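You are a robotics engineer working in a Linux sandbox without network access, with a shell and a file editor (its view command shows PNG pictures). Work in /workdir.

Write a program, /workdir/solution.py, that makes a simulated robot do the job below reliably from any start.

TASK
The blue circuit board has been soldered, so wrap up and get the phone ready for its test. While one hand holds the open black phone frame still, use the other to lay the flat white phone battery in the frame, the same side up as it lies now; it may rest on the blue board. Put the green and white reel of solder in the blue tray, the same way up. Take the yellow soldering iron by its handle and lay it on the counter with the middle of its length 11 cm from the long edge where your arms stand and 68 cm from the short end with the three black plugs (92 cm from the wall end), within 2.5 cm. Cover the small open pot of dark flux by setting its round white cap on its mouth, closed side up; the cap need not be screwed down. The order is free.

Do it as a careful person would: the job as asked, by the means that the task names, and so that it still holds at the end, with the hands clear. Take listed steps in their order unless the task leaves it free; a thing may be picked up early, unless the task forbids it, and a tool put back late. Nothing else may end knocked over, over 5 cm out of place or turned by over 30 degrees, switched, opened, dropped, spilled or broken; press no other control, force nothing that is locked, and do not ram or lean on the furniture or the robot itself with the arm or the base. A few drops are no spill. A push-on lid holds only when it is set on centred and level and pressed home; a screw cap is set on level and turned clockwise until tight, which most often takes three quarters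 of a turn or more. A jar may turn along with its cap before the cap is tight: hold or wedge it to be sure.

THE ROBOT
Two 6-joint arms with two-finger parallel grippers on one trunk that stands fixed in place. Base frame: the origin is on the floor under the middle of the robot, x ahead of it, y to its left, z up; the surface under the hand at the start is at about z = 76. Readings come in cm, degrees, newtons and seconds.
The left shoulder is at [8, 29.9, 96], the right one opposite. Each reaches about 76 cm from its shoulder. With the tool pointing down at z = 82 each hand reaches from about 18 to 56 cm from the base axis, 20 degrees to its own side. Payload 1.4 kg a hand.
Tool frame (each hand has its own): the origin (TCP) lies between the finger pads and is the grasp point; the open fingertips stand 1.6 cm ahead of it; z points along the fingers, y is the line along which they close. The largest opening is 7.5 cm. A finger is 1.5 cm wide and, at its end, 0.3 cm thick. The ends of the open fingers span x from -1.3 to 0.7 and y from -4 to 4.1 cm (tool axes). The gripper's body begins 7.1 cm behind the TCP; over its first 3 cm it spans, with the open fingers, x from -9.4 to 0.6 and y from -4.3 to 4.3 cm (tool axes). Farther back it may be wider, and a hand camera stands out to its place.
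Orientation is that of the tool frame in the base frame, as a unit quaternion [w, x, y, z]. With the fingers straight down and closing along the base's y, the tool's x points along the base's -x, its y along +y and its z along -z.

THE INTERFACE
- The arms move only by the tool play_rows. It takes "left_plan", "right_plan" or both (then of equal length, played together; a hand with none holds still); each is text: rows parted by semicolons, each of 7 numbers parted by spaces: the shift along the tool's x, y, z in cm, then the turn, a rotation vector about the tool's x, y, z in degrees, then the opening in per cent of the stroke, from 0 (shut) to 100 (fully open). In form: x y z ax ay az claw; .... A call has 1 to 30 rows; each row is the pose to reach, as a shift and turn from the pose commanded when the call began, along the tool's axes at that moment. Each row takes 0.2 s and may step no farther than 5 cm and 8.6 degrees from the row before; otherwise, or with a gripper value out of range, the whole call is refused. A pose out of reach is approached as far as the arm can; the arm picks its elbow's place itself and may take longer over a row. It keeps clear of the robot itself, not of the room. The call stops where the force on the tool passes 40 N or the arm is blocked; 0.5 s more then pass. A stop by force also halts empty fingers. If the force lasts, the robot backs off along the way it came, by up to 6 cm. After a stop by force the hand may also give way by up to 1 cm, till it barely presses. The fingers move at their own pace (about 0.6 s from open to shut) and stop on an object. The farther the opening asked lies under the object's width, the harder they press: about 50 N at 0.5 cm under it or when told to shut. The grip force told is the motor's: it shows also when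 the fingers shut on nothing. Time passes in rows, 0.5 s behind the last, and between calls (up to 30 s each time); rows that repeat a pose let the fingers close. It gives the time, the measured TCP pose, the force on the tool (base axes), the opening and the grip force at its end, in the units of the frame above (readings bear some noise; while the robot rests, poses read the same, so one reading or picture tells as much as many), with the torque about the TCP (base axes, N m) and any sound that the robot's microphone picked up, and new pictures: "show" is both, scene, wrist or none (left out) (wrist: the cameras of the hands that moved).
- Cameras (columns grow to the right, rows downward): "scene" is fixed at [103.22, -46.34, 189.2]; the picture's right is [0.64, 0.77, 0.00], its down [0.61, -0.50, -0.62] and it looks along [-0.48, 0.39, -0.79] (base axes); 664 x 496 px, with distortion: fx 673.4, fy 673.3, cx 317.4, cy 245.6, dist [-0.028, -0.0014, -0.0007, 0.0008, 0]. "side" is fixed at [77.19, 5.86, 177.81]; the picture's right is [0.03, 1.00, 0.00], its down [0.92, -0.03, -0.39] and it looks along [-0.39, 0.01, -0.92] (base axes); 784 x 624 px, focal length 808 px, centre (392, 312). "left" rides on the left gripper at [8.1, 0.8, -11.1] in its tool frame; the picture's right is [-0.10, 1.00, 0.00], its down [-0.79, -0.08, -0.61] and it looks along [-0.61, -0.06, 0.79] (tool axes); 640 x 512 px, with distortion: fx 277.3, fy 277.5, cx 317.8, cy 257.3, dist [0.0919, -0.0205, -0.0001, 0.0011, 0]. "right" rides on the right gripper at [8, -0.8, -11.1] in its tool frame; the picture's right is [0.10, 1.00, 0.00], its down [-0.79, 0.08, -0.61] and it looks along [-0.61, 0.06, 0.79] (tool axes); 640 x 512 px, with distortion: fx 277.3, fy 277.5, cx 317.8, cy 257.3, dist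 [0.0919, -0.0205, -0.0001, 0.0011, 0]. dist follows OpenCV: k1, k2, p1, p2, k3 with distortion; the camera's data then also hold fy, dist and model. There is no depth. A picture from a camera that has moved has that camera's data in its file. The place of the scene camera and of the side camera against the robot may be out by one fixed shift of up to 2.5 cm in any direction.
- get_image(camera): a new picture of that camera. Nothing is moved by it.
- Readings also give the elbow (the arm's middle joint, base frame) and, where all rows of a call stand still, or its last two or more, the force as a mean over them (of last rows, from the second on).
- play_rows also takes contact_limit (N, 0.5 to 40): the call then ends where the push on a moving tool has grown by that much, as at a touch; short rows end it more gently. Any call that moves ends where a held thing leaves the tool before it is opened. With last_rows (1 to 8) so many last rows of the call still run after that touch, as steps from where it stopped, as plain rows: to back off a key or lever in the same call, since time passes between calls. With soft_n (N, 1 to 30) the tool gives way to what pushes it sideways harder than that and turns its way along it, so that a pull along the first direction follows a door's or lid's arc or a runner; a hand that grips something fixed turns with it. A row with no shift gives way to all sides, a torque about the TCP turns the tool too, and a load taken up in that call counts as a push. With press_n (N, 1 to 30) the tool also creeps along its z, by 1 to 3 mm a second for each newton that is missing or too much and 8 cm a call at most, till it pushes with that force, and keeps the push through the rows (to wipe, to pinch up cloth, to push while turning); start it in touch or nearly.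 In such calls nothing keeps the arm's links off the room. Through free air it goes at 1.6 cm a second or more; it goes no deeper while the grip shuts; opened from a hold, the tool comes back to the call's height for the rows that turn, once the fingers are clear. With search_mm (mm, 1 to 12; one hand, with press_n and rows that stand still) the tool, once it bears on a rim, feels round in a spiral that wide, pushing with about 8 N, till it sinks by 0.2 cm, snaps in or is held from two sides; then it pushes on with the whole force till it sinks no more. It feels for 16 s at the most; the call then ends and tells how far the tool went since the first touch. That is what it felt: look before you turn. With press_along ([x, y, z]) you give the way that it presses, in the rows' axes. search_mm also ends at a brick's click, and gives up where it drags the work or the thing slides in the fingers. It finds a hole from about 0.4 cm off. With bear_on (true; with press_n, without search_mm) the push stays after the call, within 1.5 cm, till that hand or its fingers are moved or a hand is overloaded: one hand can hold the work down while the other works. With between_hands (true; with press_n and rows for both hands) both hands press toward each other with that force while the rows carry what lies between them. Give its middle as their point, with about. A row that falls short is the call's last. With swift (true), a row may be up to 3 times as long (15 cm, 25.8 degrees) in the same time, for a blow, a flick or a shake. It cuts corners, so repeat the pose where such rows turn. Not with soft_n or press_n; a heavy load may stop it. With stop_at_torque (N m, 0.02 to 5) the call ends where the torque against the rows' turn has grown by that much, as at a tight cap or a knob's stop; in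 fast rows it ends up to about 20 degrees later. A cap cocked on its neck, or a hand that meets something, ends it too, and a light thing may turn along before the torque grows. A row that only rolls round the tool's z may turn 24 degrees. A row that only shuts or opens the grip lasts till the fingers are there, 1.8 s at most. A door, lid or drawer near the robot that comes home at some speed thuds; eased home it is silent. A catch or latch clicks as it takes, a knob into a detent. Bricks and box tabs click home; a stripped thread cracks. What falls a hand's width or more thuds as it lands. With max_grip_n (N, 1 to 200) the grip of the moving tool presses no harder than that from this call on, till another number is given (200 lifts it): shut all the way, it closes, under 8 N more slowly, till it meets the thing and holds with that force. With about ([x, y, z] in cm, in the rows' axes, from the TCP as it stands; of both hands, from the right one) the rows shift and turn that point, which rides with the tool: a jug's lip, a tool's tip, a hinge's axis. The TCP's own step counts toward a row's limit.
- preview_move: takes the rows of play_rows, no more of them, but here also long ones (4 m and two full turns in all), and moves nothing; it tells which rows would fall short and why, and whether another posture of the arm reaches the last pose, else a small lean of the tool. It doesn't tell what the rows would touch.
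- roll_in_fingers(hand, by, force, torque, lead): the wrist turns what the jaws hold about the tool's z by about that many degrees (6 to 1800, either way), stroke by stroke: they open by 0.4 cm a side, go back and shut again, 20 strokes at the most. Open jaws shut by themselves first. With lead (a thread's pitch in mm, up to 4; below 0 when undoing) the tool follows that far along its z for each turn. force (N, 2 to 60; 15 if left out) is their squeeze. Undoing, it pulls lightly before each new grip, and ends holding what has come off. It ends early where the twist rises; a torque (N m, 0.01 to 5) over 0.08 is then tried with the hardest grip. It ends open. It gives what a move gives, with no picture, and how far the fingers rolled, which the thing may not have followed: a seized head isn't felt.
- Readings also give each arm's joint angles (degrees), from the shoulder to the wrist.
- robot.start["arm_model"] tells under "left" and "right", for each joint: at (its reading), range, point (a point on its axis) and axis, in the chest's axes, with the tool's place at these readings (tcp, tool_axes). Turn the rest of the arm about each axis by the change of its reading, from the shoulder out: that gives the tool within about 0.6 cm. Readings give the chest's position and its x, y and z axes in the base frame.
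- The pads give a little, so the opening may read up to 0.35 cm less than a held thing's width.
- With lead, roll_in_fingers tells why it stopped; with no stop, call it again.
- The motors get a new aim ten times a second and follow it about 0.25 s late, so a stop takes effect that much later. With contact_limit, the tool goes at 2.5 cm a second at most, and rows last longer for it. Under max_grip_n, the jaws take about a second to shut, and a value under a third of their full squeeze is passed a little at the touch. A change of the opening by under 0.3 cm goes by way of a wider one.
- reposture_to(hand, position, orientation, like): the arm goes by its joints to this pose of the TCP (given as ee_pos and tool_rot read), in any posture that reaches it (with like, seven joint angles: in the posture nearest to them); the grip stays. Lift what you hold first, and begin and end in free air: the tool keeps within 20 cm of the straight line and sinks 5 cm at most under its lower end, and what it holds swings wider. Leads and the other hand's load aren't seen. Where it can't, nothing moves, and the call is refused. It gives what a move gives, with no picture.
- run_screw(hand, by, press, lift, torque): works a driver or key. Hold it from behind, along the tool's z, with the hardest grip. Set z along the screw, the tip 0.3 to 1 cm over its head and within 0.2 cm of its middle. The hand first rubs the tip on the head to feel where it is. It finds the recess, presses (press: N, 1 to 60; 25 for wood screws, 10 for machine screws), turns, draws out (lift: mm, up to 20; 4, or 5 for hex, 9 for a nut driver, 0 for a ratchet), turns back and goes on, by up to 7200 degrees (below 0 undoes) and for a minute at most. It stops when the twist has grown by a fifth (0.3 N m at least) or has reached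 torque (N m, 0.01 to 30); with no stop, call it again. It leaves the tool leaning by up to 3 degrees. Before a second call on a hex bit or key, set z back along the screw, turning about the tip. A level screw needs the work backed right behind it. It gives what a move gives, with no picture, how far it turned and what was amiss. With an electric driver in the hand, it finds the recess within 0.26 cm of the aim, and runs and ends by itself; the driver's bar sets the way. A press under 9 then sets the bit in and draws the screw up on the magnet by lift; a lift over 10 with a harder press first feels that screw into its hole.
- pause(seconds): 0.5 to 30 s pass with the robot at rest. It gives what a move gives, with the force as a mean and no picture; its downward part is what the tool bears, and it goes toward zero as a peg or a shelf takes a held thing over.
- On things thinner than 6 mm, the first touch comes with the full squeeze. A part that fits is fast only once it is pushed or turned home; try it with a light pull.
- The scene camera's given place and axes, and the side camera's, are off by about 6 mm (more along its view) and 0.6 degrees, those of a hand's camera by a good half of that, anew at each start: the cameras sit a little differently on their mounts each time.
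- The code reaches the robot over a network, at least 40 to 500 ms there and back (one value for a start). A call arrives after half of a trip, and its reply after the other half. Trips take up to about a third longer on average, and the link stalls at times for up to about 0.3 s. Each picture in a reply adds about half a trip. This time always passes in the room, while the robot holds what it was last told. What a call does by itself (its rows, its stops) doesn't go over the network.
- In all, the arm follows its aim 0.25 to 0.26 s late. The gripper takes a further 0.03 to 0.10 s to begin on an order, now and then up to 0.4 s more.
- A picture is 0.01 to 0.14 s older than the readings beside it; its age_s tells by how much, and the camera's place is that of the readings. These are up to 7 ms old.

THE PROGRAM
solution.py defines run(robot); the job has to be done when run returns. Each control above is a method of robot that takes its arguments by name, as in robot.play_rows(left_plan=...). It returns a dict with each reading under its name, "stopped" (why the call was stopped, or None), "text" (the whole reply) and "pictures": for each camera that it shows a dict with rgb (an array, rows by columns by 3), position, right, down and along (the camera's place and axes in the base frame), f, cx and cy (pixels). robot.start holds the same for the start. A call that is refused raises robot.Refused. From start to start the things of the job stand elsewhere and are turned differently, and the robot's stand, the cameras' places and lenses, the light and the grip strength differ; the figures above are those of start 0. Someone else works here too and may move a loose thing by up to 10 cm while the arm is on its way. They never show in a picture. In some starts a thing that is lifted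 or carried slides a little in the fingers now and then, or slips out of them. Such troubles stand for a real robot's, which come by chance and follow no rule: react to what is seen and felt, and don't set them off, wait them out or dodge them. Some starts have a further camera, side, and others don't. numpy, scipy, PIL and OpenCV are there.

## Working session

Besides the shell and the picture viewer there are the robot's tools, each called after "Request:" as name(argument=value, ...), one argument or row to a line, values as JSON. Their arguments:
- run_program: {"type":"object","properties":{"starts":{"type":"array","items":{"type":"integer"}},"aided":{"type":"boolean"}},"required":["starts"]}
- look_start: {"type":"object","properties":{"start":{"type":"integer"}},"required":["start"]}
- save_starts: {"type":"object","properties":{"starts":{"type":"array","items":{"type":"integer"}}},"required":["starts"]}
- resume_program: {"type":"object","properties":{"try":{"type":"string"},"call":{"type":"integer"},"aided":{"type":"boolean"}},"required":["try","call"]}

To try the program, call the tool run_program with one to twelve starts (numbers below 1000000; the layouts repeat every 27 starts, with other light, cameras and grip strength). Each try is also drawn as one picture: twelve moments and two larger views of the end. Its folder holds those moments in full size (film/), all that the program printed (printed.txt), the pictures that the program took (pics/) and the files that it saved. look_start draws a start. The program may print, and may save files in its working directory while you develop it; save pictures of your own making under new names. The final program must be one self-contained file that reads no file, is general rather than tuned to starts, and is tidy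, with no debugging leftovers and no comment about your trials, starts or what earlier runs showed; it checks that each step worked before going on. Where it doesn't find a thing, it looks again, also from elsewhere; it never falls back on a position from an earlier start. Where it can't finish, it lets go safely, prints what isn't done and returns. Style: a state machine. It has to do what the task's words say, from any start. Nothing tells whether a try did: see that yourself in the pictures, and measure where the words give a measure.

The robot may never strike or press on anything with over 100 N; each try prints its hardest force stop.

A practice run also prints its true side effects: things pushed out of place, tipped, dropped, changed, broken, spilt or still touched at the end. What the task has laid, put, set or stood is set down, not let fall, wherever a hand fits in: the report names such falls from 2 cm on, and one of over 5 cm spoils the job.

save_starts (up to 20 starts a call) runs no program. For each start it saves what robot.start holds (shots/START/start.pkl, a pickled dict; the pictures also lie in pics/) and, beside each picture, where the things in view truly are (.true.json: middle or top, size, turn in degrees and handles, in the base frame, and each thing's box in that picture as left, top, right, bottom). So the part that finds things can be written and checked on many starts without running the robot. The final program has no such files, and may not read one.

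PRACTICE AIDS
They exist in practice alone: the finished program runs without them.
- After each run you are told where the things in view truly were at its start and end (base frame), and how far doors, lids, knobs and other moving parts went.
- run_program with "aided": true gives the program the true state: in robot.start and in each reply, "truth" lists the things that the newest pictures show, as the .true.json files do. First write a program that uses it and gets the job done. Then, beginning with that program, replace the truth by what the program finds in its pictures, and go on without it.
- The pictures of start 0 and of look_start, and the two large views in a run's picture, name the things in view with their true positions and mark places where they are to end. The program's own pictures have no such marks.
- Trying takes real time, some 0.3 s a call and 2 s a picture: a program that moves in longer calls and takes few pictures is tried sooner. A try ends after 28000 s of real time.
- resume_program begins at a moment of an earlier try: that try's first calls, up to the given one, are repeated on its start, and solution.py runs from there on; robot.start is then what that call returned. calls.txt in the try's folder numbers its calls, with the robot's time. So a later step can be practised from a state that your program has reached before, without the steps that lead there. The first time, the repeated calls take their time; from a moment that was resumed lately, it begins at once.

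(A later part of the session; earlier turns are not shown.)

```bash
cd /workdir; cat > dev/mont.py <<'E'
import sys,cv2,numpy as np
def mont(files,cols,out,scale=1.0,labels=None):
    ims=[cv2.imread(f) if isinstance(f,str) else f for f in files]
    ims=[cv2.resize(i,None,fx=scale,fy=scale,interpolation=cv2.INTER_AREA if scale<1 else cv2.INTER_CUBIC) for i in ims]
    h=max(i.shape[0] for i in ims); w=max(i.shape[1] for i in ims)
    rows=(len(ims)+cols-1)//cols
    M=np.zeros((rows*h,cols*w,3),np.uint8)
    for k,i in enumerate(ims):
        i=i.copy()
        if labels: cv2.putText(i,str(labels[k]),(4,16),0,0.55,(0,0,255),2)
        M[k//cols*h:k//cols*h+i.shape[0],k%cols*w:k%cols*w+i.shape[1]]=i
    cv2.imwrite(out,M)
E
python3 -c "
import sys; sys.path.insert(0,'dev')
from mont import *
S=[0,1,2,3,5,7]
mont([f'shots/{s}/pics/000_side.png' for s in S],3,'view/a.png',0.8,S)
S=[1,3,8,14,23,24]
mont([f'shots/{s}/pics/000_scene.png' for s in S],3,'view/b.png',1,S)
i=cv2.imread('shots/0/pics/000_side.png')[330:,:]
cv2.imwrite('view/c.png',cv2.resize(i,None,fx=2.5,fy=2.5,interpolation=cv2.INTER_CUBIC))
import pickle
for s in range(40):
    d=pickle.load(open(f'shots/{s}/start.pkl','rb'))['pictures']
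    p=d['side']; print(s,p['position'],p['along'],p['right'],p['f'],p['rgb'].shape, d['left']['f'],d['right']['f'])
"
```

```text
0 [ 77.19   5.86 177.81] [-0.392   0.013  -0.9199] [0.0332 0.9994 0.    ] 808.1 (624, 784, 3) 277.3 277.3
1 [ 42.15  21.87 217.25] [-0.0483 -0.1049 -0.9933] [-0.9084  0.4181  0.    ] 857.2 (624, 784, 3) 277.3 277.3
2 [ 51.94  31.42 181.43] [-0.0881 -0.2532 -0.9634] [-0.9445  0.3284  0.    ] 679.2 (624, 784, 3) 277.3 277.3
3 [ 58.27  22.29 180.4 ] [-0.1638 -0.1834 -0.9693] [-0.7458  0.6662  0.    ] 693.8 (624, 784, 3) 277.3 277.3
4 [ 71.88  20.42 181.9 ] [-0.274  -0.1721 -0.9462] [-0.5319  0.8468  0.    ] 810.0 (624, 784, 3) 277.3 277.3
5 [ 52.68 -15.83 177.89] [-0.1625  0.21   -0.9641] [0.791  0.6118 0.    ] 608.3 (624, 784, 3) 277.3 277.3
6 [ 42.39  29.63 182.83] [-0.0489 -0.2408 -0.9693] [-0.98    0.1991  0.    ] 647.0 (624, 784, 3) 277.3 277.3
7 [ 46.83  28.61 179.7 ] [-0.0298 -0.1524 -0.9879] [-0.9814  0.192   0.    ] 710.7 (624, 784, 3) 277.3 277.3
8 [ 54.88   1.64 188.59] [-0.1004  0.0588 -0.9932] [0.5056 0.8628 0.    ] 680.0 (624, 784, 3) 277.3 277.3
9 [ 55.51  21.36 181.09] [-0.101  -0.1655 -0.981 ] [-0.8536  0.5209  0.    ] 757.1 (624, 784, 3) 277.3 277.3
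10 [ 57.59 -30.78 183.92] [-0.103   0.2434 -0.9644] [0.921  0.3896 0.    ] 557.2 (624, 784, 3) 277.3 277.3
11 [ 46.12 -11.85 188.45] [-0.0018  0.07   -0.9975] [0.9997 0.0254 0.    ] 567.5 (624, 784, 3) 277.3 277.3
12 [ 55.28 -14.53 182.27] [-0.097   0.1414 -0.9852] [0.8247 0.5655 0.    ] 668.8 (624, 784, 3) 277.3 277.3
13 [ 50.28 -28.56 175.97] [-0.1144  0.3086 -0.9443] [0.9377 0.3475 0.    ] 584.9 (624, 784, 3) 277.3 277.3
14 [ 50.88 -18.05 186.92] [-0.0547  0.1437 -0.9881] [0.9347 0.3556 0.    ] 559.3 (624, 784, 3) 277.3 277.3
15 [ 61.18  -5.24 181.93] [-0.2392  0.1283 -0.9625] [0.4727 0.8812 0.    ] 747.0 (624, 784, 3) 277.3 277.3
16 [ 39.23   4.91 188.77] [ 0.0291 -0.0636 -0.9976] [-0.9095 -0.4157  0.    ] 636.0 (624, 784, 3) 277.3 277.3
17 [ 64.81  35.67 177.17] [-0.2042 -0.2831 -0.9371] [-0.8111  0.585   0.    ] 728.7 (624, 784, 3) 277.3 277.3
18 [ 44.84 -33.68 182.22] [ 0.0013  0.2971 -0.9548] [ 1.     -0.0044  0.    ] 554.8 (624, 784, 3) 277.3 277.3
19 [ 59.05  25.86 180.44] [-0.2324 -0.2135 -0.9489] [-0.6764  0.7365  0.    ] 711.4 (624, 784, 3) 277.3 277.3
20 [ 42.62 -33.5  179.8 ] [ 0.0141  0.3212 -0.9469] [ 0.999  -0.0439  0.    ] 565.9 (624, 784, 3) 277.3 277.3
21 [ 55.18   3.99 185.32] [-0.1403 -0.055  -0.9886] [-0.3647  0.9311  0.    ] 802.5 (624, 784, 3) 277.3 277.3
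22 [ 60.46  -6.61 179.28] [-0.2704  0.1317 -0.9537] [0.4379 0.899  0.    ] 775.8 (624, 784, 3) 277.3 277.3
23 [ 60.71 -19.97 182.31] [-0.2024  0.1933 -0.96  ] [0.6907 0.7231 0.    ] 583.1 (624, 784, 3) 277.3 277.3
24 [ 65.75  23.45 181.25] [-0.2366 -0.2324 -0.9434] [-0.7008  0.7134  0.    ] 734.6 (624, 784, 3) 277.3 277.3
25 [ 59.22  -8.81 183.74] [-0.2142  0.1293 -0.9682] [0.5167 0.8562 0.    ] 667.3 (624, 784, 3) 277.3 277.3
26 [ 43.44  28.34 181.08] [-0.0157 -0.2161 -0.9762] [-0.9974  0.0724  0.    ] 655.3 (624, 784, 3) 277.3 277.3
27 [ 42.66  31.1  181.5 ] [-0.0124 -0.2012 -0.9795] [-0.9981  0.0617  0.    ] 642.4 (624, 784, 3) 277.3 277.3
28 [ 51.48  32.04 177.94] [-0.1848 -0.2721 -0.9444] [-0.8273  0.5618  0.    ] 663.3 (624, 784, 3) 277.3 277.3
29 [ 55.72 -30.12 181.96] [-0.1377  0.2524 -0.9578] [0.8779 0.4788 0.    ] 574.2 (624, 784, 3) 277.3 277.3
30 [ 57.12  14.64 181.76] [-0.1132 -0.1311 -0.9849] [-0.757   0.6534  0.    ] 675.6 (624, 784, 3) 277.3 277.3
31 [ 58.77 -22.06 181.19] [-0.1351  0.2328 -0.9631] [0.865  0.5018 0.    ] 583.7 (624, 784, 3) 277.3 277.3
32 [ 62.9   43.66 211.23] [-0.1149 -0.2367 -0.9648] [-0.8996  0.4366  0.    ] 857.2 (624, 784, 3) 277.3 277.3
33 [ 54.74 -31.18 181.42] [-0.1554  0.2644 -0.9518] [0.8622 0.5066 0.    ] 564.5 (624, 784, 3) 277.3 277.3
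34 [ 51.3    7.87 216.31] [-0.0891  0.0401 -0.9952] [0.4101 0.912  0.    ] 857.2 (624, 784, 3) 277.3 277.3
35 [ 58.2  -24.42 184.04] [-0.1155  0.2219 -0.9682] [0.887  0.4617 0.    ] 577.0 (624, 784, 3) 277.3 277.3
36 [ 55.62   5.86 182.9 ] [-0.1626 -0.0507 -0.9854] [-0.2978  0.9546  0.    ] 819.4 (624, 784, 3) 277.3 277.3
37 [ 64.13  24.34 184.1 ] [-0.1835 -0.2082 -0.9607] [-0.7503  0.6611  0.    ] 722.1 (624, 784, 3) 277.3 277.3
38 [ 84.35   0.64 181.95] [-0.3805 -0.0356 -0.9241] [-0.0932  0.9956  0.    ] 744.2 (624, 784, 3) 277.3 277.3
39 [ 65.6    6.09 182.48] [-0.2287 -0.0519 -0.9721] [-0.2214  0.9752  0.    ] 811.3 (624, 784, 3) 277.3 277.3
```

View /workdir/view/a.png

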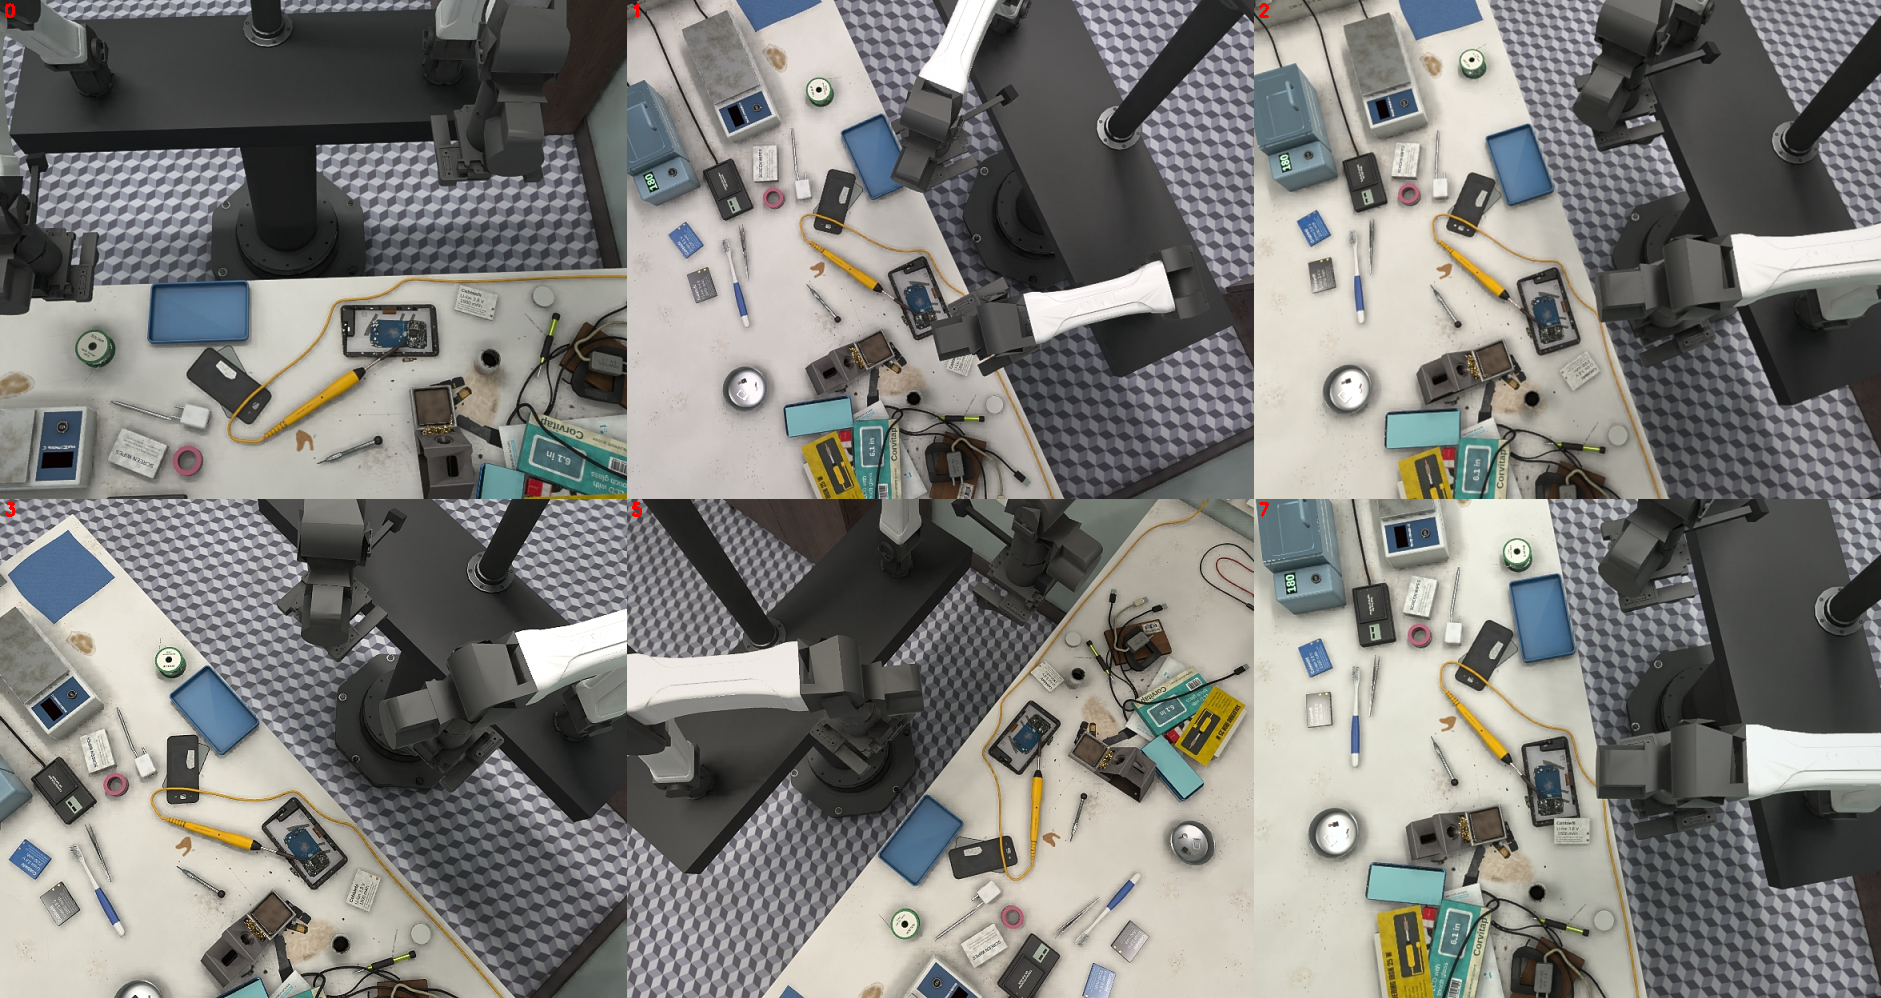

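View /workdir/view/b.png

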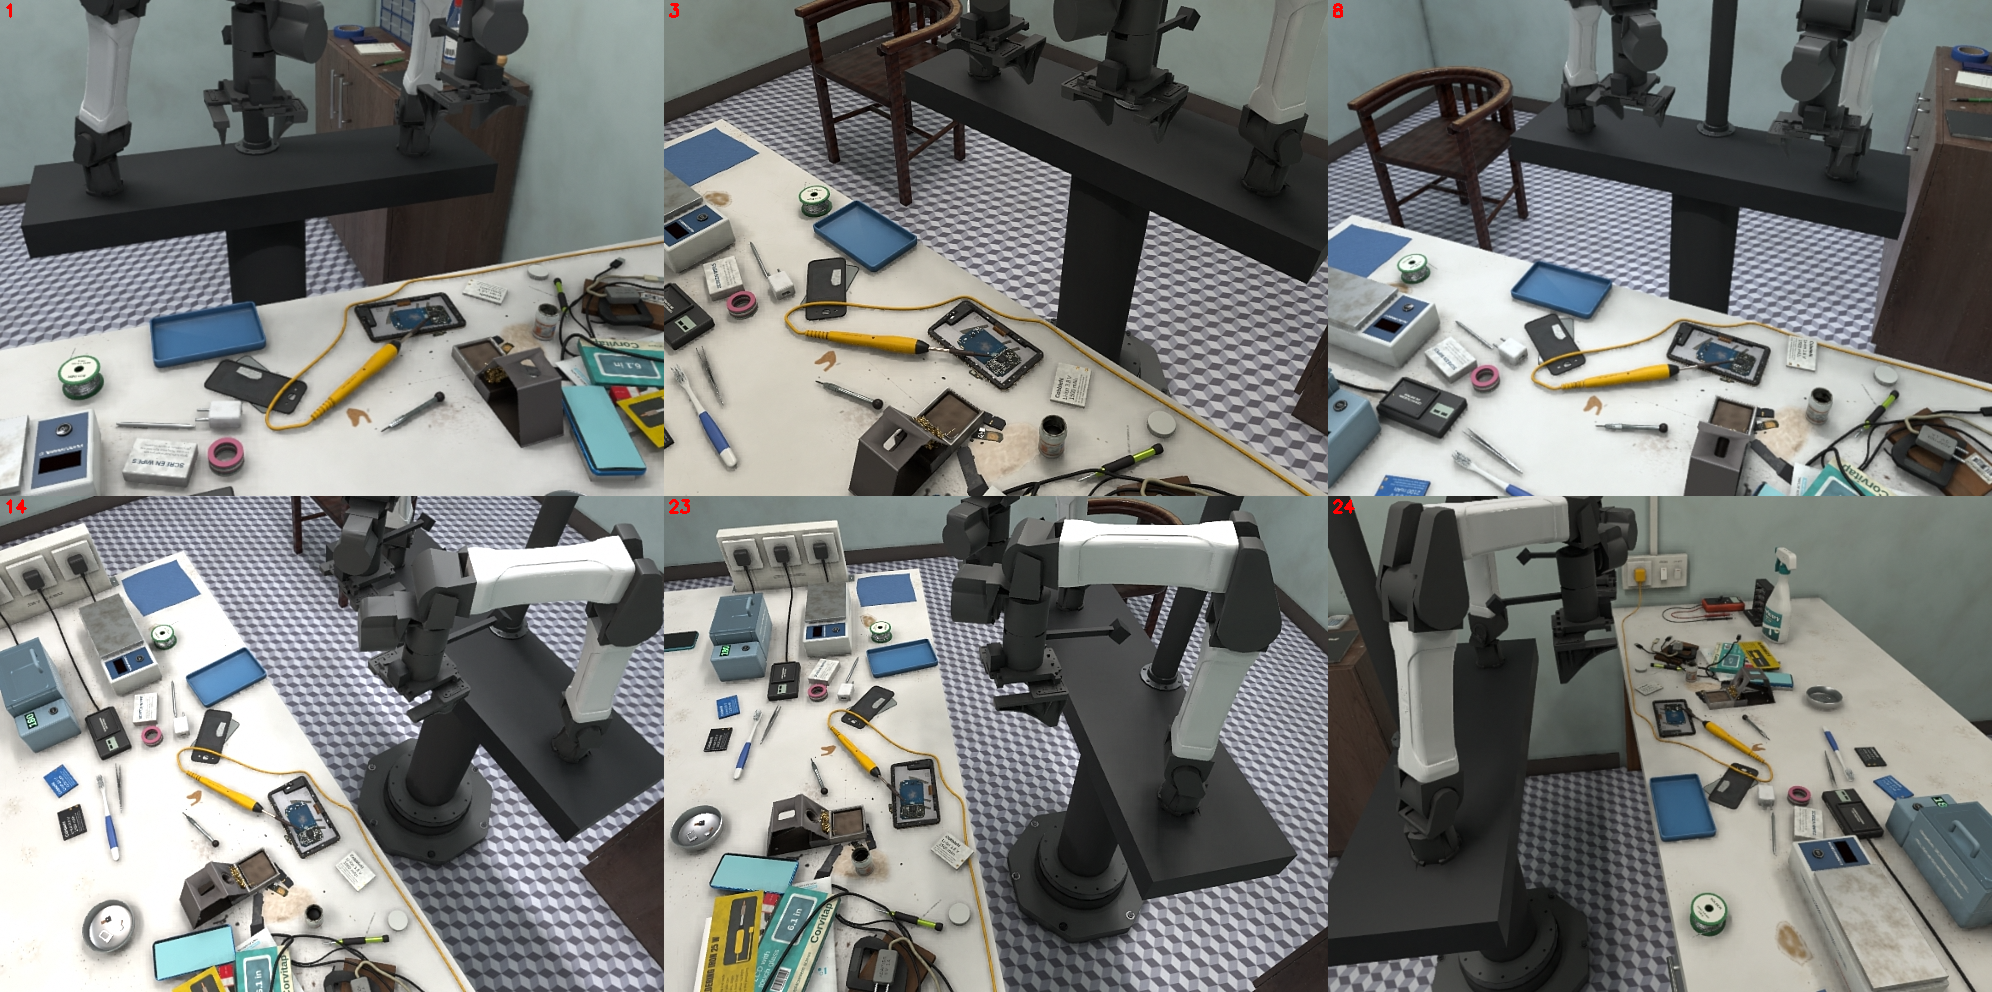

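View /workdir/view/c.png

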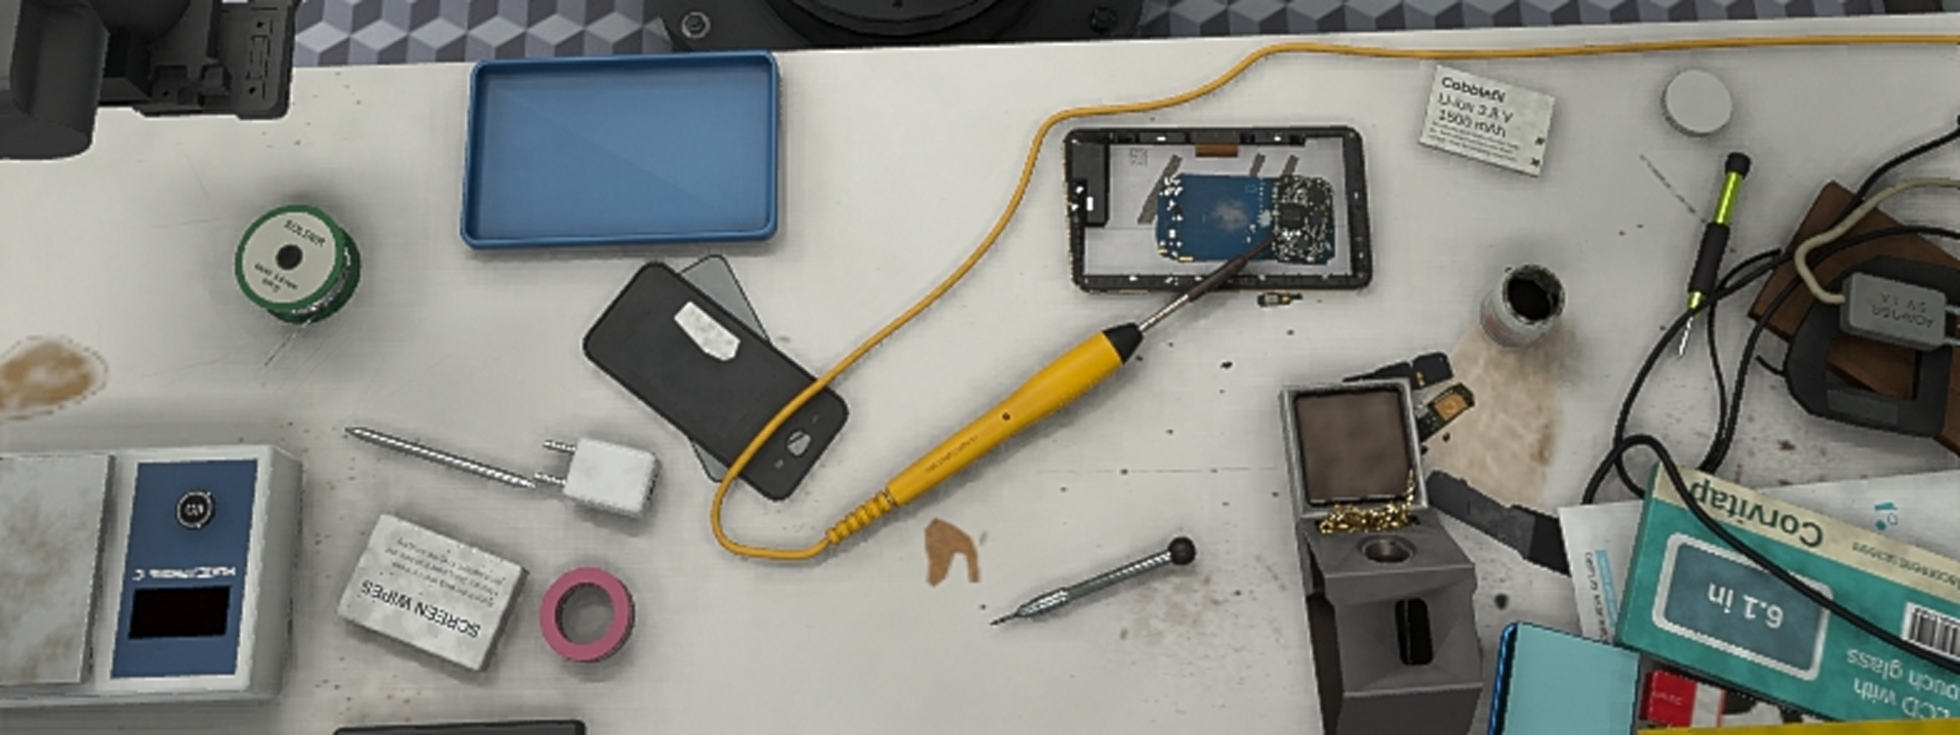

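```bash
cd /workdir; cat > dev/truecam.py <<'E'
import json,numpy as np,cv2
from scipy.optimize import least_squares
from scipy.spatial.transform import Rotation as Rot
def camof(j):
    R=np.array([j['right'],j['down'],j['along']],float).T
    U,_,V=np.linalg.svd(R); R=U@V
    K=np.array([[j['f'],0,j['cx']],[0,j.get('fy',j['f']),j['cy']],[0,0,1.]])
    return R,np.array(j['position'],float),K,np.array(j.get('dist',[0]*5),float)
def proj(P,R,p,K,d):
    Q=(np.atleast_2d(P)-p)@R
    x=Q[:,0]/Q[:,2];y=Q[:,1]/Q[:,2];r=x*x+y*y
    g=1+d[0]*r+d[1]*r*r+d[4]*r**3
    xd=x*g+2*d[2]*x*y+d[3]*(r+2*x*x); yd=y*g+d[2]*(r+2*y*y)+2*d[3]*x*y
    return np.c_[K[0,0]*xd+K[0,2],K[1,1]*yd+K[1,2]]
def corners(t):
    a=np.radians(t['yaw']);R=Rot.from_euler('z',a).as_matrix()
    s=np.array(t['size'])/2
    return np.array([[i,j,k] for i in(-1,1) for j in(-1,1) for k in(-1,1)])*s@R.T+t['centre']
def fit(j,things,shape,verbose=False):
    R,p,K,d=camof(j)
    T=[t for t in things if 'box' in t and 'size' in t and 'centre' in t and t['tilt']==0 and t['box'][0]>0 and t['box'][1]>0 and t['box'][2]<shape[1] and t['box'][3]<shape[0]]
    if len(T)<3: return None
    def res(x):
        R2=Rot.from_rotvec(x[:3]).as_matrix()@R;o=[]
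        for t in T:
            u=proj(corners(t),R2,p+x[3:],K,d)
            o+=list(np.r_[u.min(0),u.max(0)]-t['box'])
        return np.array(o)
    r=least_squares(res,np.zeros(6),loss='soft_l1',f_scale=0.7)
    if verbose:
        for t,e in zip(T,r.fun.reshape(-1,4)): print(t['name'],e.round(1))
    return Rot.from_rotvec(r.x[:3]).as_matrix()@R,p+r.x[3:],np.degrees(r.x[:3]),r.x[3:],np.median(np.abs(r.fun)),len(T)
if __name__=='__main__':
    np.set_printoptions(precision=2,suppress=True,linewidth=200)
    for s in range(12):
        for c in ['scene','side','left','right']:
            j=json.load(open(f'shots/{s}/pics/000_{c}.json'));T=json.load(open(f'shots/{s}/pics/000_{c}.true.json'))['things']
            im=cv2.imread(f'shots/{s}/pics/000_{c}.png')
            r=fit(j,T,im.shape,s==0 and c in('left','side'))
            print(s,c,r[2:] if r else None)
E
python3 dev/truecam.py
```

```text
0 scene (array([-1.38,  0.31, -0.02]), array([4.1 , 2.54, 1.3 ]), np.float64(0.9715846211847463), 11)
phone frame [-0.9  0.3 -1.1  0.3]
white phone battery [-1.  -1.1  0.4  0.8]
solder reel [-15.4  -6.2  10.5   6.8]
white flux pot cap [-1.2 -0.9  3.1  0.4]
small flux pot [-5.7 -0.7  0.5  3.6]
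blue parts tray [ 1.2 -0.4 -0.   0.7]
steel pry rod [ 2.3 -4.   3.3  1.1]
metal shield plate [-2.3 -1.1  1.8  3. ]
white wall charger [-2.  -4.7  1.9  0.4]
glass screen guard [-23.9  -2.9   1.6   1. ]
black back cover [-1.1 -1.5  0.3  0.6]
0 side (array([-2.21, -2.64,  0.61]), array([-3.82,  3.94,  1.1 ]), np.float64(1.1775377987963225), 11)
phone frame [-0.1  0.2 -0.1  0.5]
white phone battery [-0.1  0.1 -0.8  0.2]
white flux pot cap [-3.7 -0.9  1.3  0.5]
small flux pot [-2.1 -3.1  1.2  0.5]
steel pry rod [-1.8 -0.4  0.5  1.2]
metal shield plate [-0.   0.2  1.8  1.9]
white wall charger [-3.9 -1.5  1.2  0.1]
glass screen guard [-10.5  -4.1   1.    0.9]
black back cover [ 0.9 -0.7  0.5 -0.5]
0 left (array([ 1.83, -2.97,  0.33]), array([-0.8 , -0.75,  0.1 ]), np.float64(0.8061053510490837), 9)
0 right (array([ 0.58, -1.  , -1.03]), array([-1.03, -0.09, -0.28]), np.float64(3.4428226609282433), 7)
1 scene (array([-0.19,  2.95,  0.25]), array([ 4.46, -0.27, -4.32]), np.float64(1.559219459901385), 12)
1 side (array([0.16, 3.47, 0.31]), array([ 9.69, -1.35, -0.3 ]), np.float64(1.5918484871641851), 12)
1 left (array([ 0.72, -0.31,  3.05]), array([-0.61, -0.57,  0.27]), np.float64(0.7898412178270888), 10)
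1 right (array([-4.45,  2.1 , -0.06]), array([0.24, 0.65, 0.8 ]), np.float64(1.430999238712161), 10)
2 scene (array([-0.75,  2.9 ,  0.67]), array([ 3.27, -0.  , -3.22]), np.float64(0.9994761223621538), 12)
2 side (array([1.15, 4.29, 0.23]), array([ 7.26, -3.08, -1.25]), np.float64(1.3749871572964878), 12)
2 left (array([ 2.06, -2.51,  3.04]), array([-0.64, -1.72, -0.34]), np.float64(0.8317850974327143), 9)
2 right (array([-0.25, -1.23, -3.24]), array([-1.02,  1.73, -0.57]), np.float64(1.1616692143367402), 11)
3 scene (array([ 0.93,  2.61, -0.43]), array([ 6.02, -1.95, -1.2 ]), np.float64(2.0160603378584625), 12)
3 side (array([ 1.43,  5.63, -0.46]), array([10.75, -4.11, -0.91]), np.float64(1.7804080604426247), 12)
3 left (array([ 1.58, -3.74,  1.9 ]), array([-1.92, -0.76, -0.94]), np.float64(1.047945059196934), 10)
3 right (array([ 0.87, -2.11,  1.04]), array([-3.  , -0.02, -2.14]), np.float64(2.4657147234155445), 9)
4 scene (array([-0.09,  0.94,  0.19]), array([ 1.83, -1.63, -1.08]), np.float64(1.1213937064510162), 10)
4 side (array([-1.11,  1.03,  0.29]), array([ 2.08,  0.75, -0.85]), np.float64(2.102531140893319), 10)
4 left (array([1.7 , 0.34, 0.4 ]), array([-0.46, -0.3 ,  0.31]), np.float64(0.8462567179289806), 9)
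4 right (array([ 1.63, -2.13, -2.46]), array([-2.59,  1.8 , -1.51]), np.float64(3.5364580911389965), 4)
5 scene (array([0.13, 1.85, 0.02]), array([ 4.06, -0.15, -1.59]), np.float64(1.1493640228474078), 12)
5 side (array([-2.92,  5.33,  0.38]), array([10.72,  4.47,  0.86]), np.float64(1.594266126829666), 12)
5 left (array([1.37, 2.39, 0.43]), array([ 0.37, -0.76,  0.77]), np.float64(0.8829514422215254), 9)
5 right (array([ 0.46, -1.47, -2.5 ]), array([-2.04,  1.28,  0.22]), np.float64(1.4403669280693236), 11)
6 scene (array([-1.16,  1.66,  0.8 ]), array([ 4.77,  1.51, -0.79]), np.float64(1.3138118006888533), 12)
6 side (array([-0.04,  2.5 , -0.05]), array([ 5.04, -1.68, -0.75]), np.float64(0.8871441064033831), 12)
6 left (array([-0.85, -3.18,  0.31]), array([-1.14,  0.03,  0.59]), np.float64(0.7162239364116374), 9)
6 right (array([-2.09,  1.34,  1.36]), array([ 0.28, -0.08, -0.71]), np.float64(1.1034912933214684), 9)
7 scene (array([-2.09,  5.46,  0.88]), array([11.43,  2.23, -0.68]), np.float64(1.4828982512252935), 11)
7 side (array([1.14, 2.64, 0.55]), array([ 6.23, -1.72, -0.28]), np.float64(0.7604333057837493), 11)
7 left (array([ 1.15, -1.66,  1.05]), array([-0.37, -0.91,  0.29]), np.float64(1.0513062987378419), 7)
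7 right (array([-2.71, -3.19,  2.03]), array([-1.89,  0.08, -1.46]), np.float64(1.1977799772571416), 8)
8 scene (array([ 0.03,  3.19, -0.6 ]), array([ 4.76, -2.19, -4.73]), np.float64(1.6529559085030314), 11)
8 side (array([-0.9 , -1.02,  0.15]), array([-1.14,  0.71, -0.  ]), np.float64(1.858728055187754), 11)
8 left (array([ 2.47, -1.09,  1.24]), array([-1.13, -0.82,  0.69]), np.float64(0.7144801835370913), 8)
8 right (array([-0.89,  1.33, -0.45]), array([-0.67, -0.76, -0.39]), np.float64(2.3484083669725635), 9)
9 scene (array([-0.61,  2.14,  0.59]), array([ 0.95,  2.07, -2.39]), np.float64(1.0858873438261583), 11)
9 side (array([-0.29,  2.33,  0.28]), array([ 3.71,  1.13, -0.39]), np.float64(2.088934732525786), 11)
9 left (array([ 3.18, -1.23, -5.95]), array([-1.3 ,  0.84, -1.22]), np.float64(0.8391140948630493), 7)
9 right (array([-3.75, -1.98,  0.95]), array([-1.59,  0.93,  0.07]), np.float64(1.3713020860444658), 9)
10 scene (array([-0.47,  2.43,  1.26]), array([ 4.73,  2.89, -3.2 ]), np.float64(1.617135200891198), 11)
10 side (array([-0.34,  3.14,  0.05]), array([ 6.38,  0.95, -1.13]), np.float64(1.020632973059989), 10)
10 left (array([-1.39, -2.17,  2.87]), array([-1.09, -0.25, -0.64]), np.float64(1.191775319632285), 9)
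10 right (array([-0.4 , -2.72, -0.56]), array([-1.86,  0.41, -0.45]), np.float64(1.9977139061486753), 7)
11 scene (array([-1.16,  2.85,  1.71]), array([ 4.96,  3.64, -2.99]), np.float64(1.7920961019697188), 12)
11 side (array([-2.87,  5.42, -0.19]), array([9.99, 6.77, 1.14]), np.float64(1.1836226739004445), 12)
11 left (array([-2.86, -5.14,  0.4 ]), array([-1.85, -0.52,  0.01]), np.float64(0.6354111411082499), 10)
11 right (array([-3.54, -1.19, -0.61]), array([-1.87,  0.79, -0.57]), np.float64(1.0091649660976572), 7)
```

```bash
cd /workdir; python3 -c "
import sys; sys.path.insert(0,'dev')
from mont import *
mont([f'shots/{s}/pics/000_{c}.png' for s in (0,3,8) for c in ('left','right')],3,'view/a.png',1)
"
```

```text
(no output)
```

View /workdir/view/a.png

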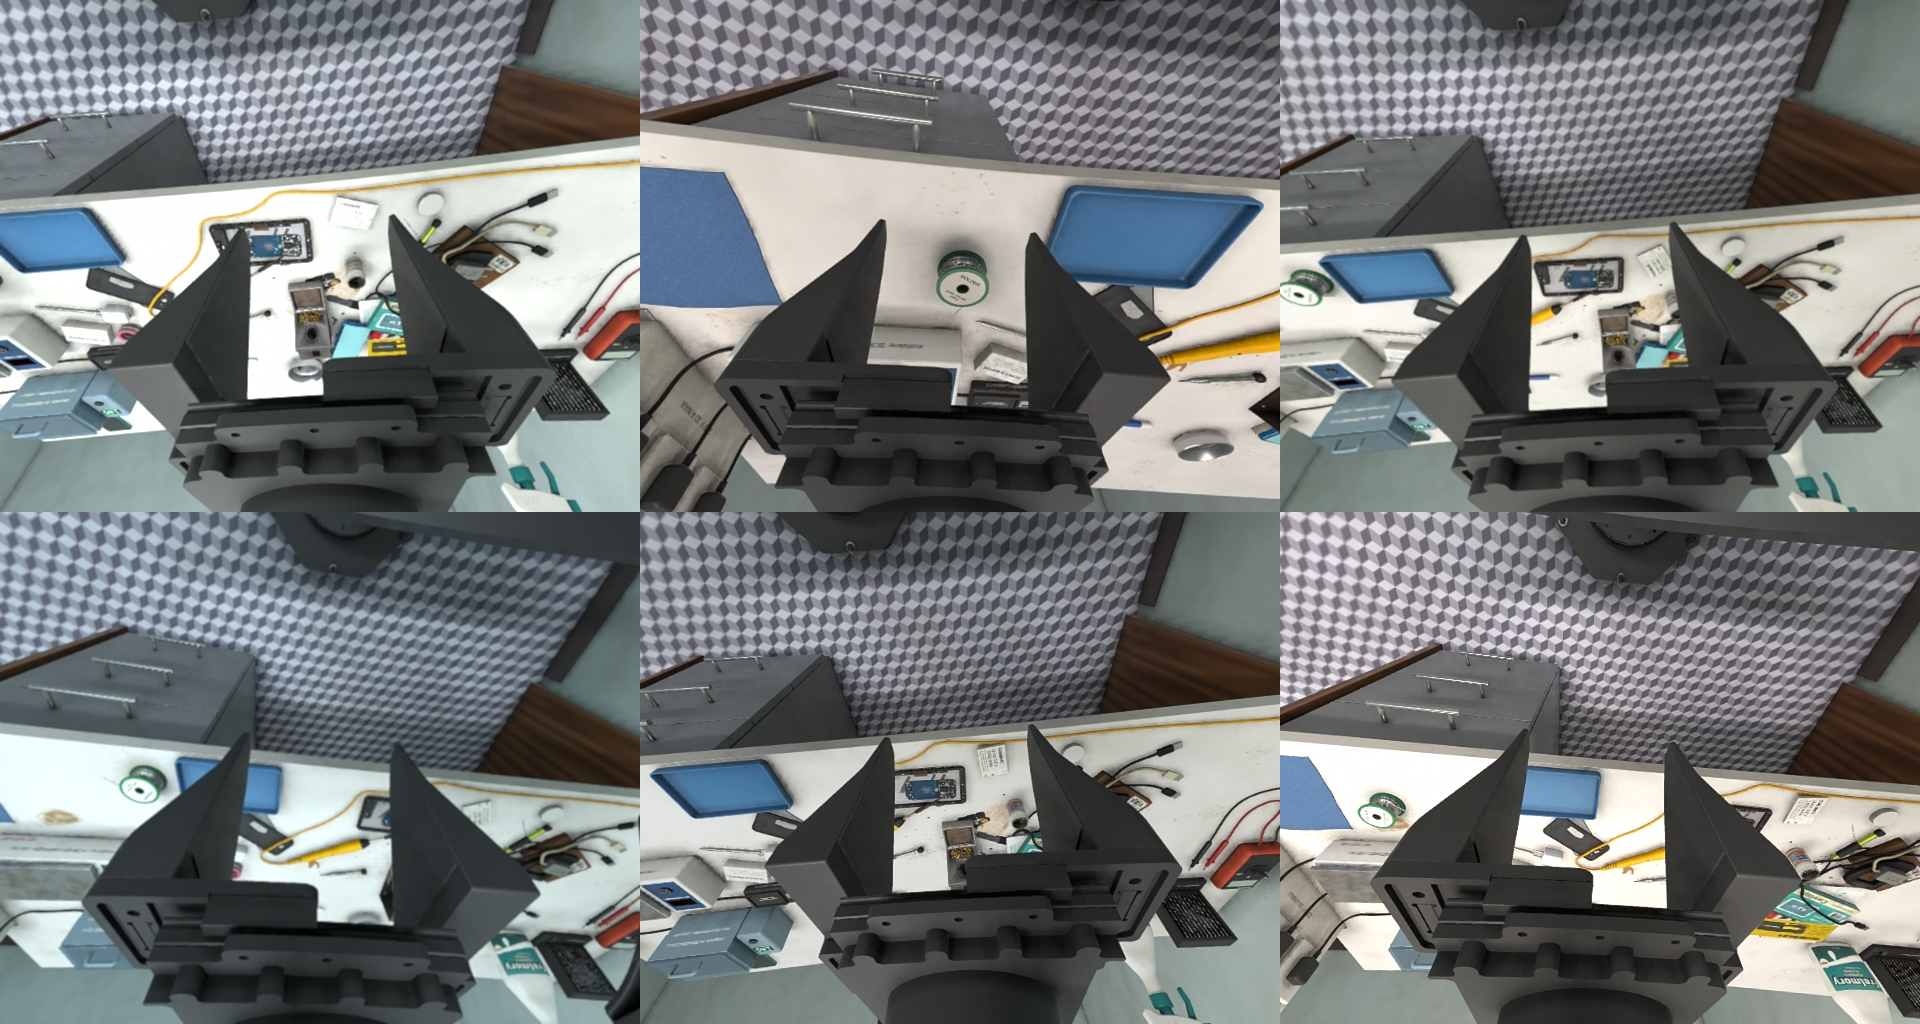

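```bash
cd /workdir; cat > dev/explib.py <<'E'
import pickle, numpy as np
from scipy.spatial.transform import Rotation as Rot
np.set_printoptions(precision=2,suppress=True,linewidth=200)
def quat(q): return Rot.from_quat([q[1],q[2],q[3],q[0]]).as_matrix()
def toolR(yaw=0,lean=0,roll=0):
    return Rot.from_euler('ZYX',[yaw,-lean,roll],degrees=True).as_matrix()@np.diag([-1.,1,-1])
class X:
    def __init__(s,robot):
        s.r=robot; s.last=robot.start; s.log=[('start',{},robot.start)]; s.grip={'left':100,'right':100}
        s.truth={}
        s.upd(robot.start)
    def upd(s,o):
        for t in o.get('truth') or []:
            if 'centre' in t: s.truth[t['name']]=t
    def call(s,name,**k):
        o=getattr(s.r,name)(**k); s.log.append((name,k,o))
        if 'left_ee_pos' in o: s.last=o
        s.upd(o)
        return o
    def pose(s,h): return np.array(s.last[h+'_ee_pos'],float),quat(s.last[h+'_tool_rot'])
    def rows(s,h,p,R,step=4.5,hold=0):
        p0,R0=s.pose(h); d=R0.T@(np.array(p,float)-p0); w=Rot.from_matrix(R0.T@R).as_rotvec(degrees=True)
        n=int(max(1,np.ceil(np.linalg.norm(d)/step),np.ceil(np.linalg.norm(w)/8)))
        return '; '.join(' '.join(f'{v:.3f}' for v in [*(d*min(i,n)/n),*(w*min(i,n)/n),s.grip[h]]) for i in range(1,n+1+hold))
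    def go(s,h,p,R=None,step=4.5,hold=0,grip=None,**k):
        if R is None: R=s.pose(h)[1]
        if grip is not None: s.grip[h]=grip
        o=s.call('play_rows',**{h+'_plan':s.rows(h,p,R,step,hold)},**k)
        p1,R1=s.pose(h)
        print(h,'t',o['time'],'want',np.array(p,float),'err',p1-p,'rot',Rot.from_matrix(R1@R.T).as_rotvec(degrees=True),'F',o[h+'_wrist_force'],'gap',o[h+'_finger_gap'],o[h+'_grasp_force'],'stop',o['stopped'])
        return o
    def save(s): pickle.dump(s.log,open('log.pkl','wb'))
E
cat > dev/e1.py <<'E'
def run(robot):
    x=X(robot)
    try:
        print(list(robot.start.keys())); print(robot.start.get('truth')[:2])
        T=x.truth
        c=lambda n:np.array(T[n]['centre'])
        fr,ba,cap,pot,iron,reel,tray=[c(n) for n in ['phone frame','white phone battery','white flux pot cap','small flux pot','yellow soldering iron','solder reel','blue parts tray']]
        o=x.go('left',fr+[0,0,14],toolR(0,0),show='wrist'); print(o['text'])
        x.go('left',fr+[0,0,6],toolR(0,0),show='wrist')
        x.go('left',ba+[0,0,6],toolR(0,0),show='wrist')
        x.go('left',ba+[0,0,3],toolR(0,0),show='wrist')
        x.go('left',cap+[0,0,6],toolR(0,0),show='wrist')
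        x.go('left',cap+[0,0,3],toolR(0,25),show='wrist')
        x.go('left',pot+[-3,0,8],toolR(0,25),show='wrist')
        x.go('left',pot+[-1,0,4],toolR(0,25),show='wrist')
        x.go('left',pot+[-5,0,6],toolR(0,0),show='wrist')
        x.go('left',fr+[0,0,14],toolR(0,0),show='wrist')
        x.go('left',iron+[0,0,8],toolR(-59,25),show='both')
        x.go('left',[42,22,86],toolR(0,0),show='wrist')
        x.go('left',[42,22,86],toolR(90,0),show='wrist',grip=40)
        x.go('right',reel+[0,0,10],toolR(0,0),show='wrist')
        x.go('right',reel+[0,0,5],toolR(0,0),show='wrist')
        x.go('right',[45,-50,95],toolR(-20,0),show='wrist')
        x.go('right',[35,-50,100],toolR(-50,0),show='wrist')
        x.go('right',tray+[0,0,12],toolR(0,0),show='wrist')
        x.go('left',[42,18,86],toolR(0,0),grip=60)
        x.go('right',[38,2,88],toolR(90,20),show='both')
        o=x.call('preview_move',right_plan='0 0 -5 0 0 0 100; 0 0 40 0 0 0 100'); print(o)
        o=x.call('get_image',camera='side'); print(o.keys(), o['text'])
        o=x.call('pause',seconds=1); print(o['text'])
    finally:
        x.save()
E
cat dev/explib.py dev/e1.py > solution.py
```

```text
(no output)
```

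Request:
run_program(
  starts=[0],
  aided=true,
)

```text
start 0: the program ran to its end; ended at 40 s after 23 calls; force stops 0; side effects: none; picture: runs/003_start0/film.png
truly, at the start (base frame, cm): phone frame middle [49.5, 18.5, 76.3], turned -92.0 degrees; white phone battery middle [45.3, 33.0, 76.3], turned 71.0 degrees; solder reel middle [52.3, -28.6, 77.5], turned 61.0 degrees; blue parts tray top [45.5, -12.0, 76.3], turned -90.0 degrees; yellow soldering iron middle [58.3, 10.1, 77.1], turned 121.0 degrees; repair counter top [54.0, 23.0, 76.0], turned -90.0 degrees; white flux pot cap middle [44.8, 44.0, 76.5], turned -90.0 degrees; small flux pot middle [55.6, 32.9, 78.3], turned -78.0 degrees; blue parts tray middle [45.5, -12.0, 76.8], turned -90.0 degrees; warmer key middle [63.7, -30.2, 81.6], slid to -0.0 (shut 0.0, open 0.2); steel pry rod middle [60.8, -20.5, 76.3], turned -108.0 degrees; metal shield plate middle [55.2, -7.5, 76.5], turned -128.0 degrees; screen warmer middle [66.2, -39.5, 79.3], turned -90.0 degrees; white wall charger middle [62.0, -12.7, 77.1], turned -105.0 degrees; glass screen guard middle [56.7, -7.0, 76.1], turned -151.0 degrees; black back cover middle [57.4, -7.1, 76.3], turned -128.0 degrees
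truly, at the end (base frame, cm): phone frame middle [49.5, 18.5, 76.3], turned -92.0 degrees; white phone battery middle [45.3, 33.0, 76.3], turned 71.0 degrees; solder reel middle [52.3, -28.6, 77.5], turned 61.0 degrees; blue parts tray top [45.5, -12.0, 76.3], turned -90.0 degrees; yellow soldering iron middle [58.3, 10.1, 77.1], turned 121.0 degrees; repair counter top [54.0, 23.0, 76.0], turned -90.0 degrees; white flux pot cap middle [44.8, 44.0, 76.5], turned -90.0 degrees; small flux pot middle [55.6, 32.9, 78.3], turned -78.0 degrees; blue circuit board middle [50.1, 19.9, 76.4], turned -94.0 degrees; tiny port board middle [54.3, 21.4, 76.1], turned -90.0 degrees; burnt flux crumb middle [57.5, 18.4, 76.1], turned -75.0 degrees; blue parts tray middle [45.5, -12.0, 76.8], turned -90.0 degrees; black speaker module middle [58.5, 26.8, 76.2], turned -77.0 degrees; metal shield plate middle [55.2, -7.5, 76.5], turned -128.0 degrees; burnt brown sponge middle [62.0, 24.1, 77.0]; glass screen guard middle [56.7, -7.0, 76.1], turned -151.0 degrees
truly, parts that move: warmer key slides from 0 (shut) to 2 (open) mm: -0 at the start, -0 to -0 on the way, -0 at the end
dering iron', 'centre': [58.3, 10.1, 77.1], 'size': [26.9, 2.2, 2.2], 'yaw': 121.0, 'tilt': 2, 'foot_top_z': [75.6, 78.6]}, {'name': 'repair counter', 'top': [54.0, 23.0, 76.0], 'size': [54.0, 24.0], 'yaw': -90.0}, {'name': 'white flux pot cap', 'centre': [44.8, 44.0, 76.5], 'size': [3.5, 3.4, 1.0], 'yaw': -90.0, 'tilt': 0, 'foot_top_z': [76.0, 76.9]}, {'name': 'small flux pot', 'centre': [55.6, 32.9, 78.3], 'size': [3.1, 3.1, 4.7], 'yaw': -78.0, 'tilt': 0, 'foot_top_z': [76.0, 80.7]}, {'name': 'blue circuit board', 'centre': [50.1, 19.9, 76.4], 'size': [9.2, 4.9, 0.2], 'yaw': -94.0, 'tilt': 0, 'foot_top_z':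 [76.3, 76.5]}, {'name': 'tiny port board', 'centre': [54.3, 21.4, 76.1], 'size': [2.4, 0.6, 0.3], 'yaw': -90.0, 'tilt': 0, 'foot_top_z': [76.0, 76.3]}, {'name': 'burnt flux crumb', 'centre': [57.5, 18.4, 76.1], 'size': [0.6, 0.3, 0.1], 'yaw': -75.0, 'tilt': 0, 'foot_top_z': [76.0, 76.1]}, {'name': 'blue parts tray', 'centre': [45.5, -12.0, 76.8], 'size': [16.0, 10.0, 1.6], 'yaw': -90.0, 'tilt': 0, 'foot_top_z': [76.0, 77.6]}, {'name': 'black speaker module', 'centre': [58.5, 26.8, 76.2], 'size': [5.4, 1.5, 0.4], 'yaw': -77.0, 'tilt': 0, 'foot_top_z': [76.0, 76.4]}, {'name': 'metal shield plate', 'centre': [55.2, -7.5, 76.5], 'size': [3.7, 1.5, 0.2], 'yaw': -128.0, 'tilt': 0, 'foot_top_z': [76.4, 76.6]}, {'name': 'burnt brown sponge', 'centre': [62.0, 24.1, 77.0], 'corners': [[64.6, 21.8, 77.0], [64.4, 26.6, 76.9], [59.4, 26.4, 76.9], [59.6, 21.6, 77.0]], 'top_z': 77.5}, {'name': 'glass screen guard', 'centre': [56.7, -7.0, 76.1], 'size': [10.4, 5.8, 0.2], 'yaw': -151.0, 'tilt': 0, 'foot_top_z': [76.0, 76.2]}], 'pictures': {}}
dict_keys(['stopped', 'text', 'taken', 'truth', 'pictures']) taken
time: 39.8
left_ee_pos: [42.06, 18.15, 86.58]
left_tool_rot: [0.006, -0.006, 1.0, 0.0]
left_wrist_force: [-4.1, 1.2, -0.5]
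left_mean force: [-4.63, 1.73, -0.28]
left_wrist_torque: [-0.03, -0.03, -0.01]
left_finger_gap: 4.51
left_grasp_force: 0.0
left_joint angles: [16.3, 36.1, 0.0, 83.0, 60.2, 90.3, 17.1]
left_elbow: [22.78, 25.18, 117.31]
right_ee_pos: [37.61, 2.0, 87.01]
right_tool_rot: [0.109, -0.695, 0.701, 0.119]
right_wrist_force: [4.2, 3.6, 0.2]
right_mean force: [4.66, 3.8, -0.05]
right_wrist_torque: [-0.06, 0.03, -0.05]
right_finger_gap: 7.5
right_grasp_force: 0.1
right_joint angles: [44.1, 37.7, 0.0, 78.7, 51.0, 76.3, -43.9]
right_elbow: [19.1, -17.21, 116.8]
chest position: [0.0, 0.0, 96.0]
chest axes: [[1.0, 0.0, 0.0], [0.0, 1.0, 0.0], [0.0, 0.0, 1.0]]
```

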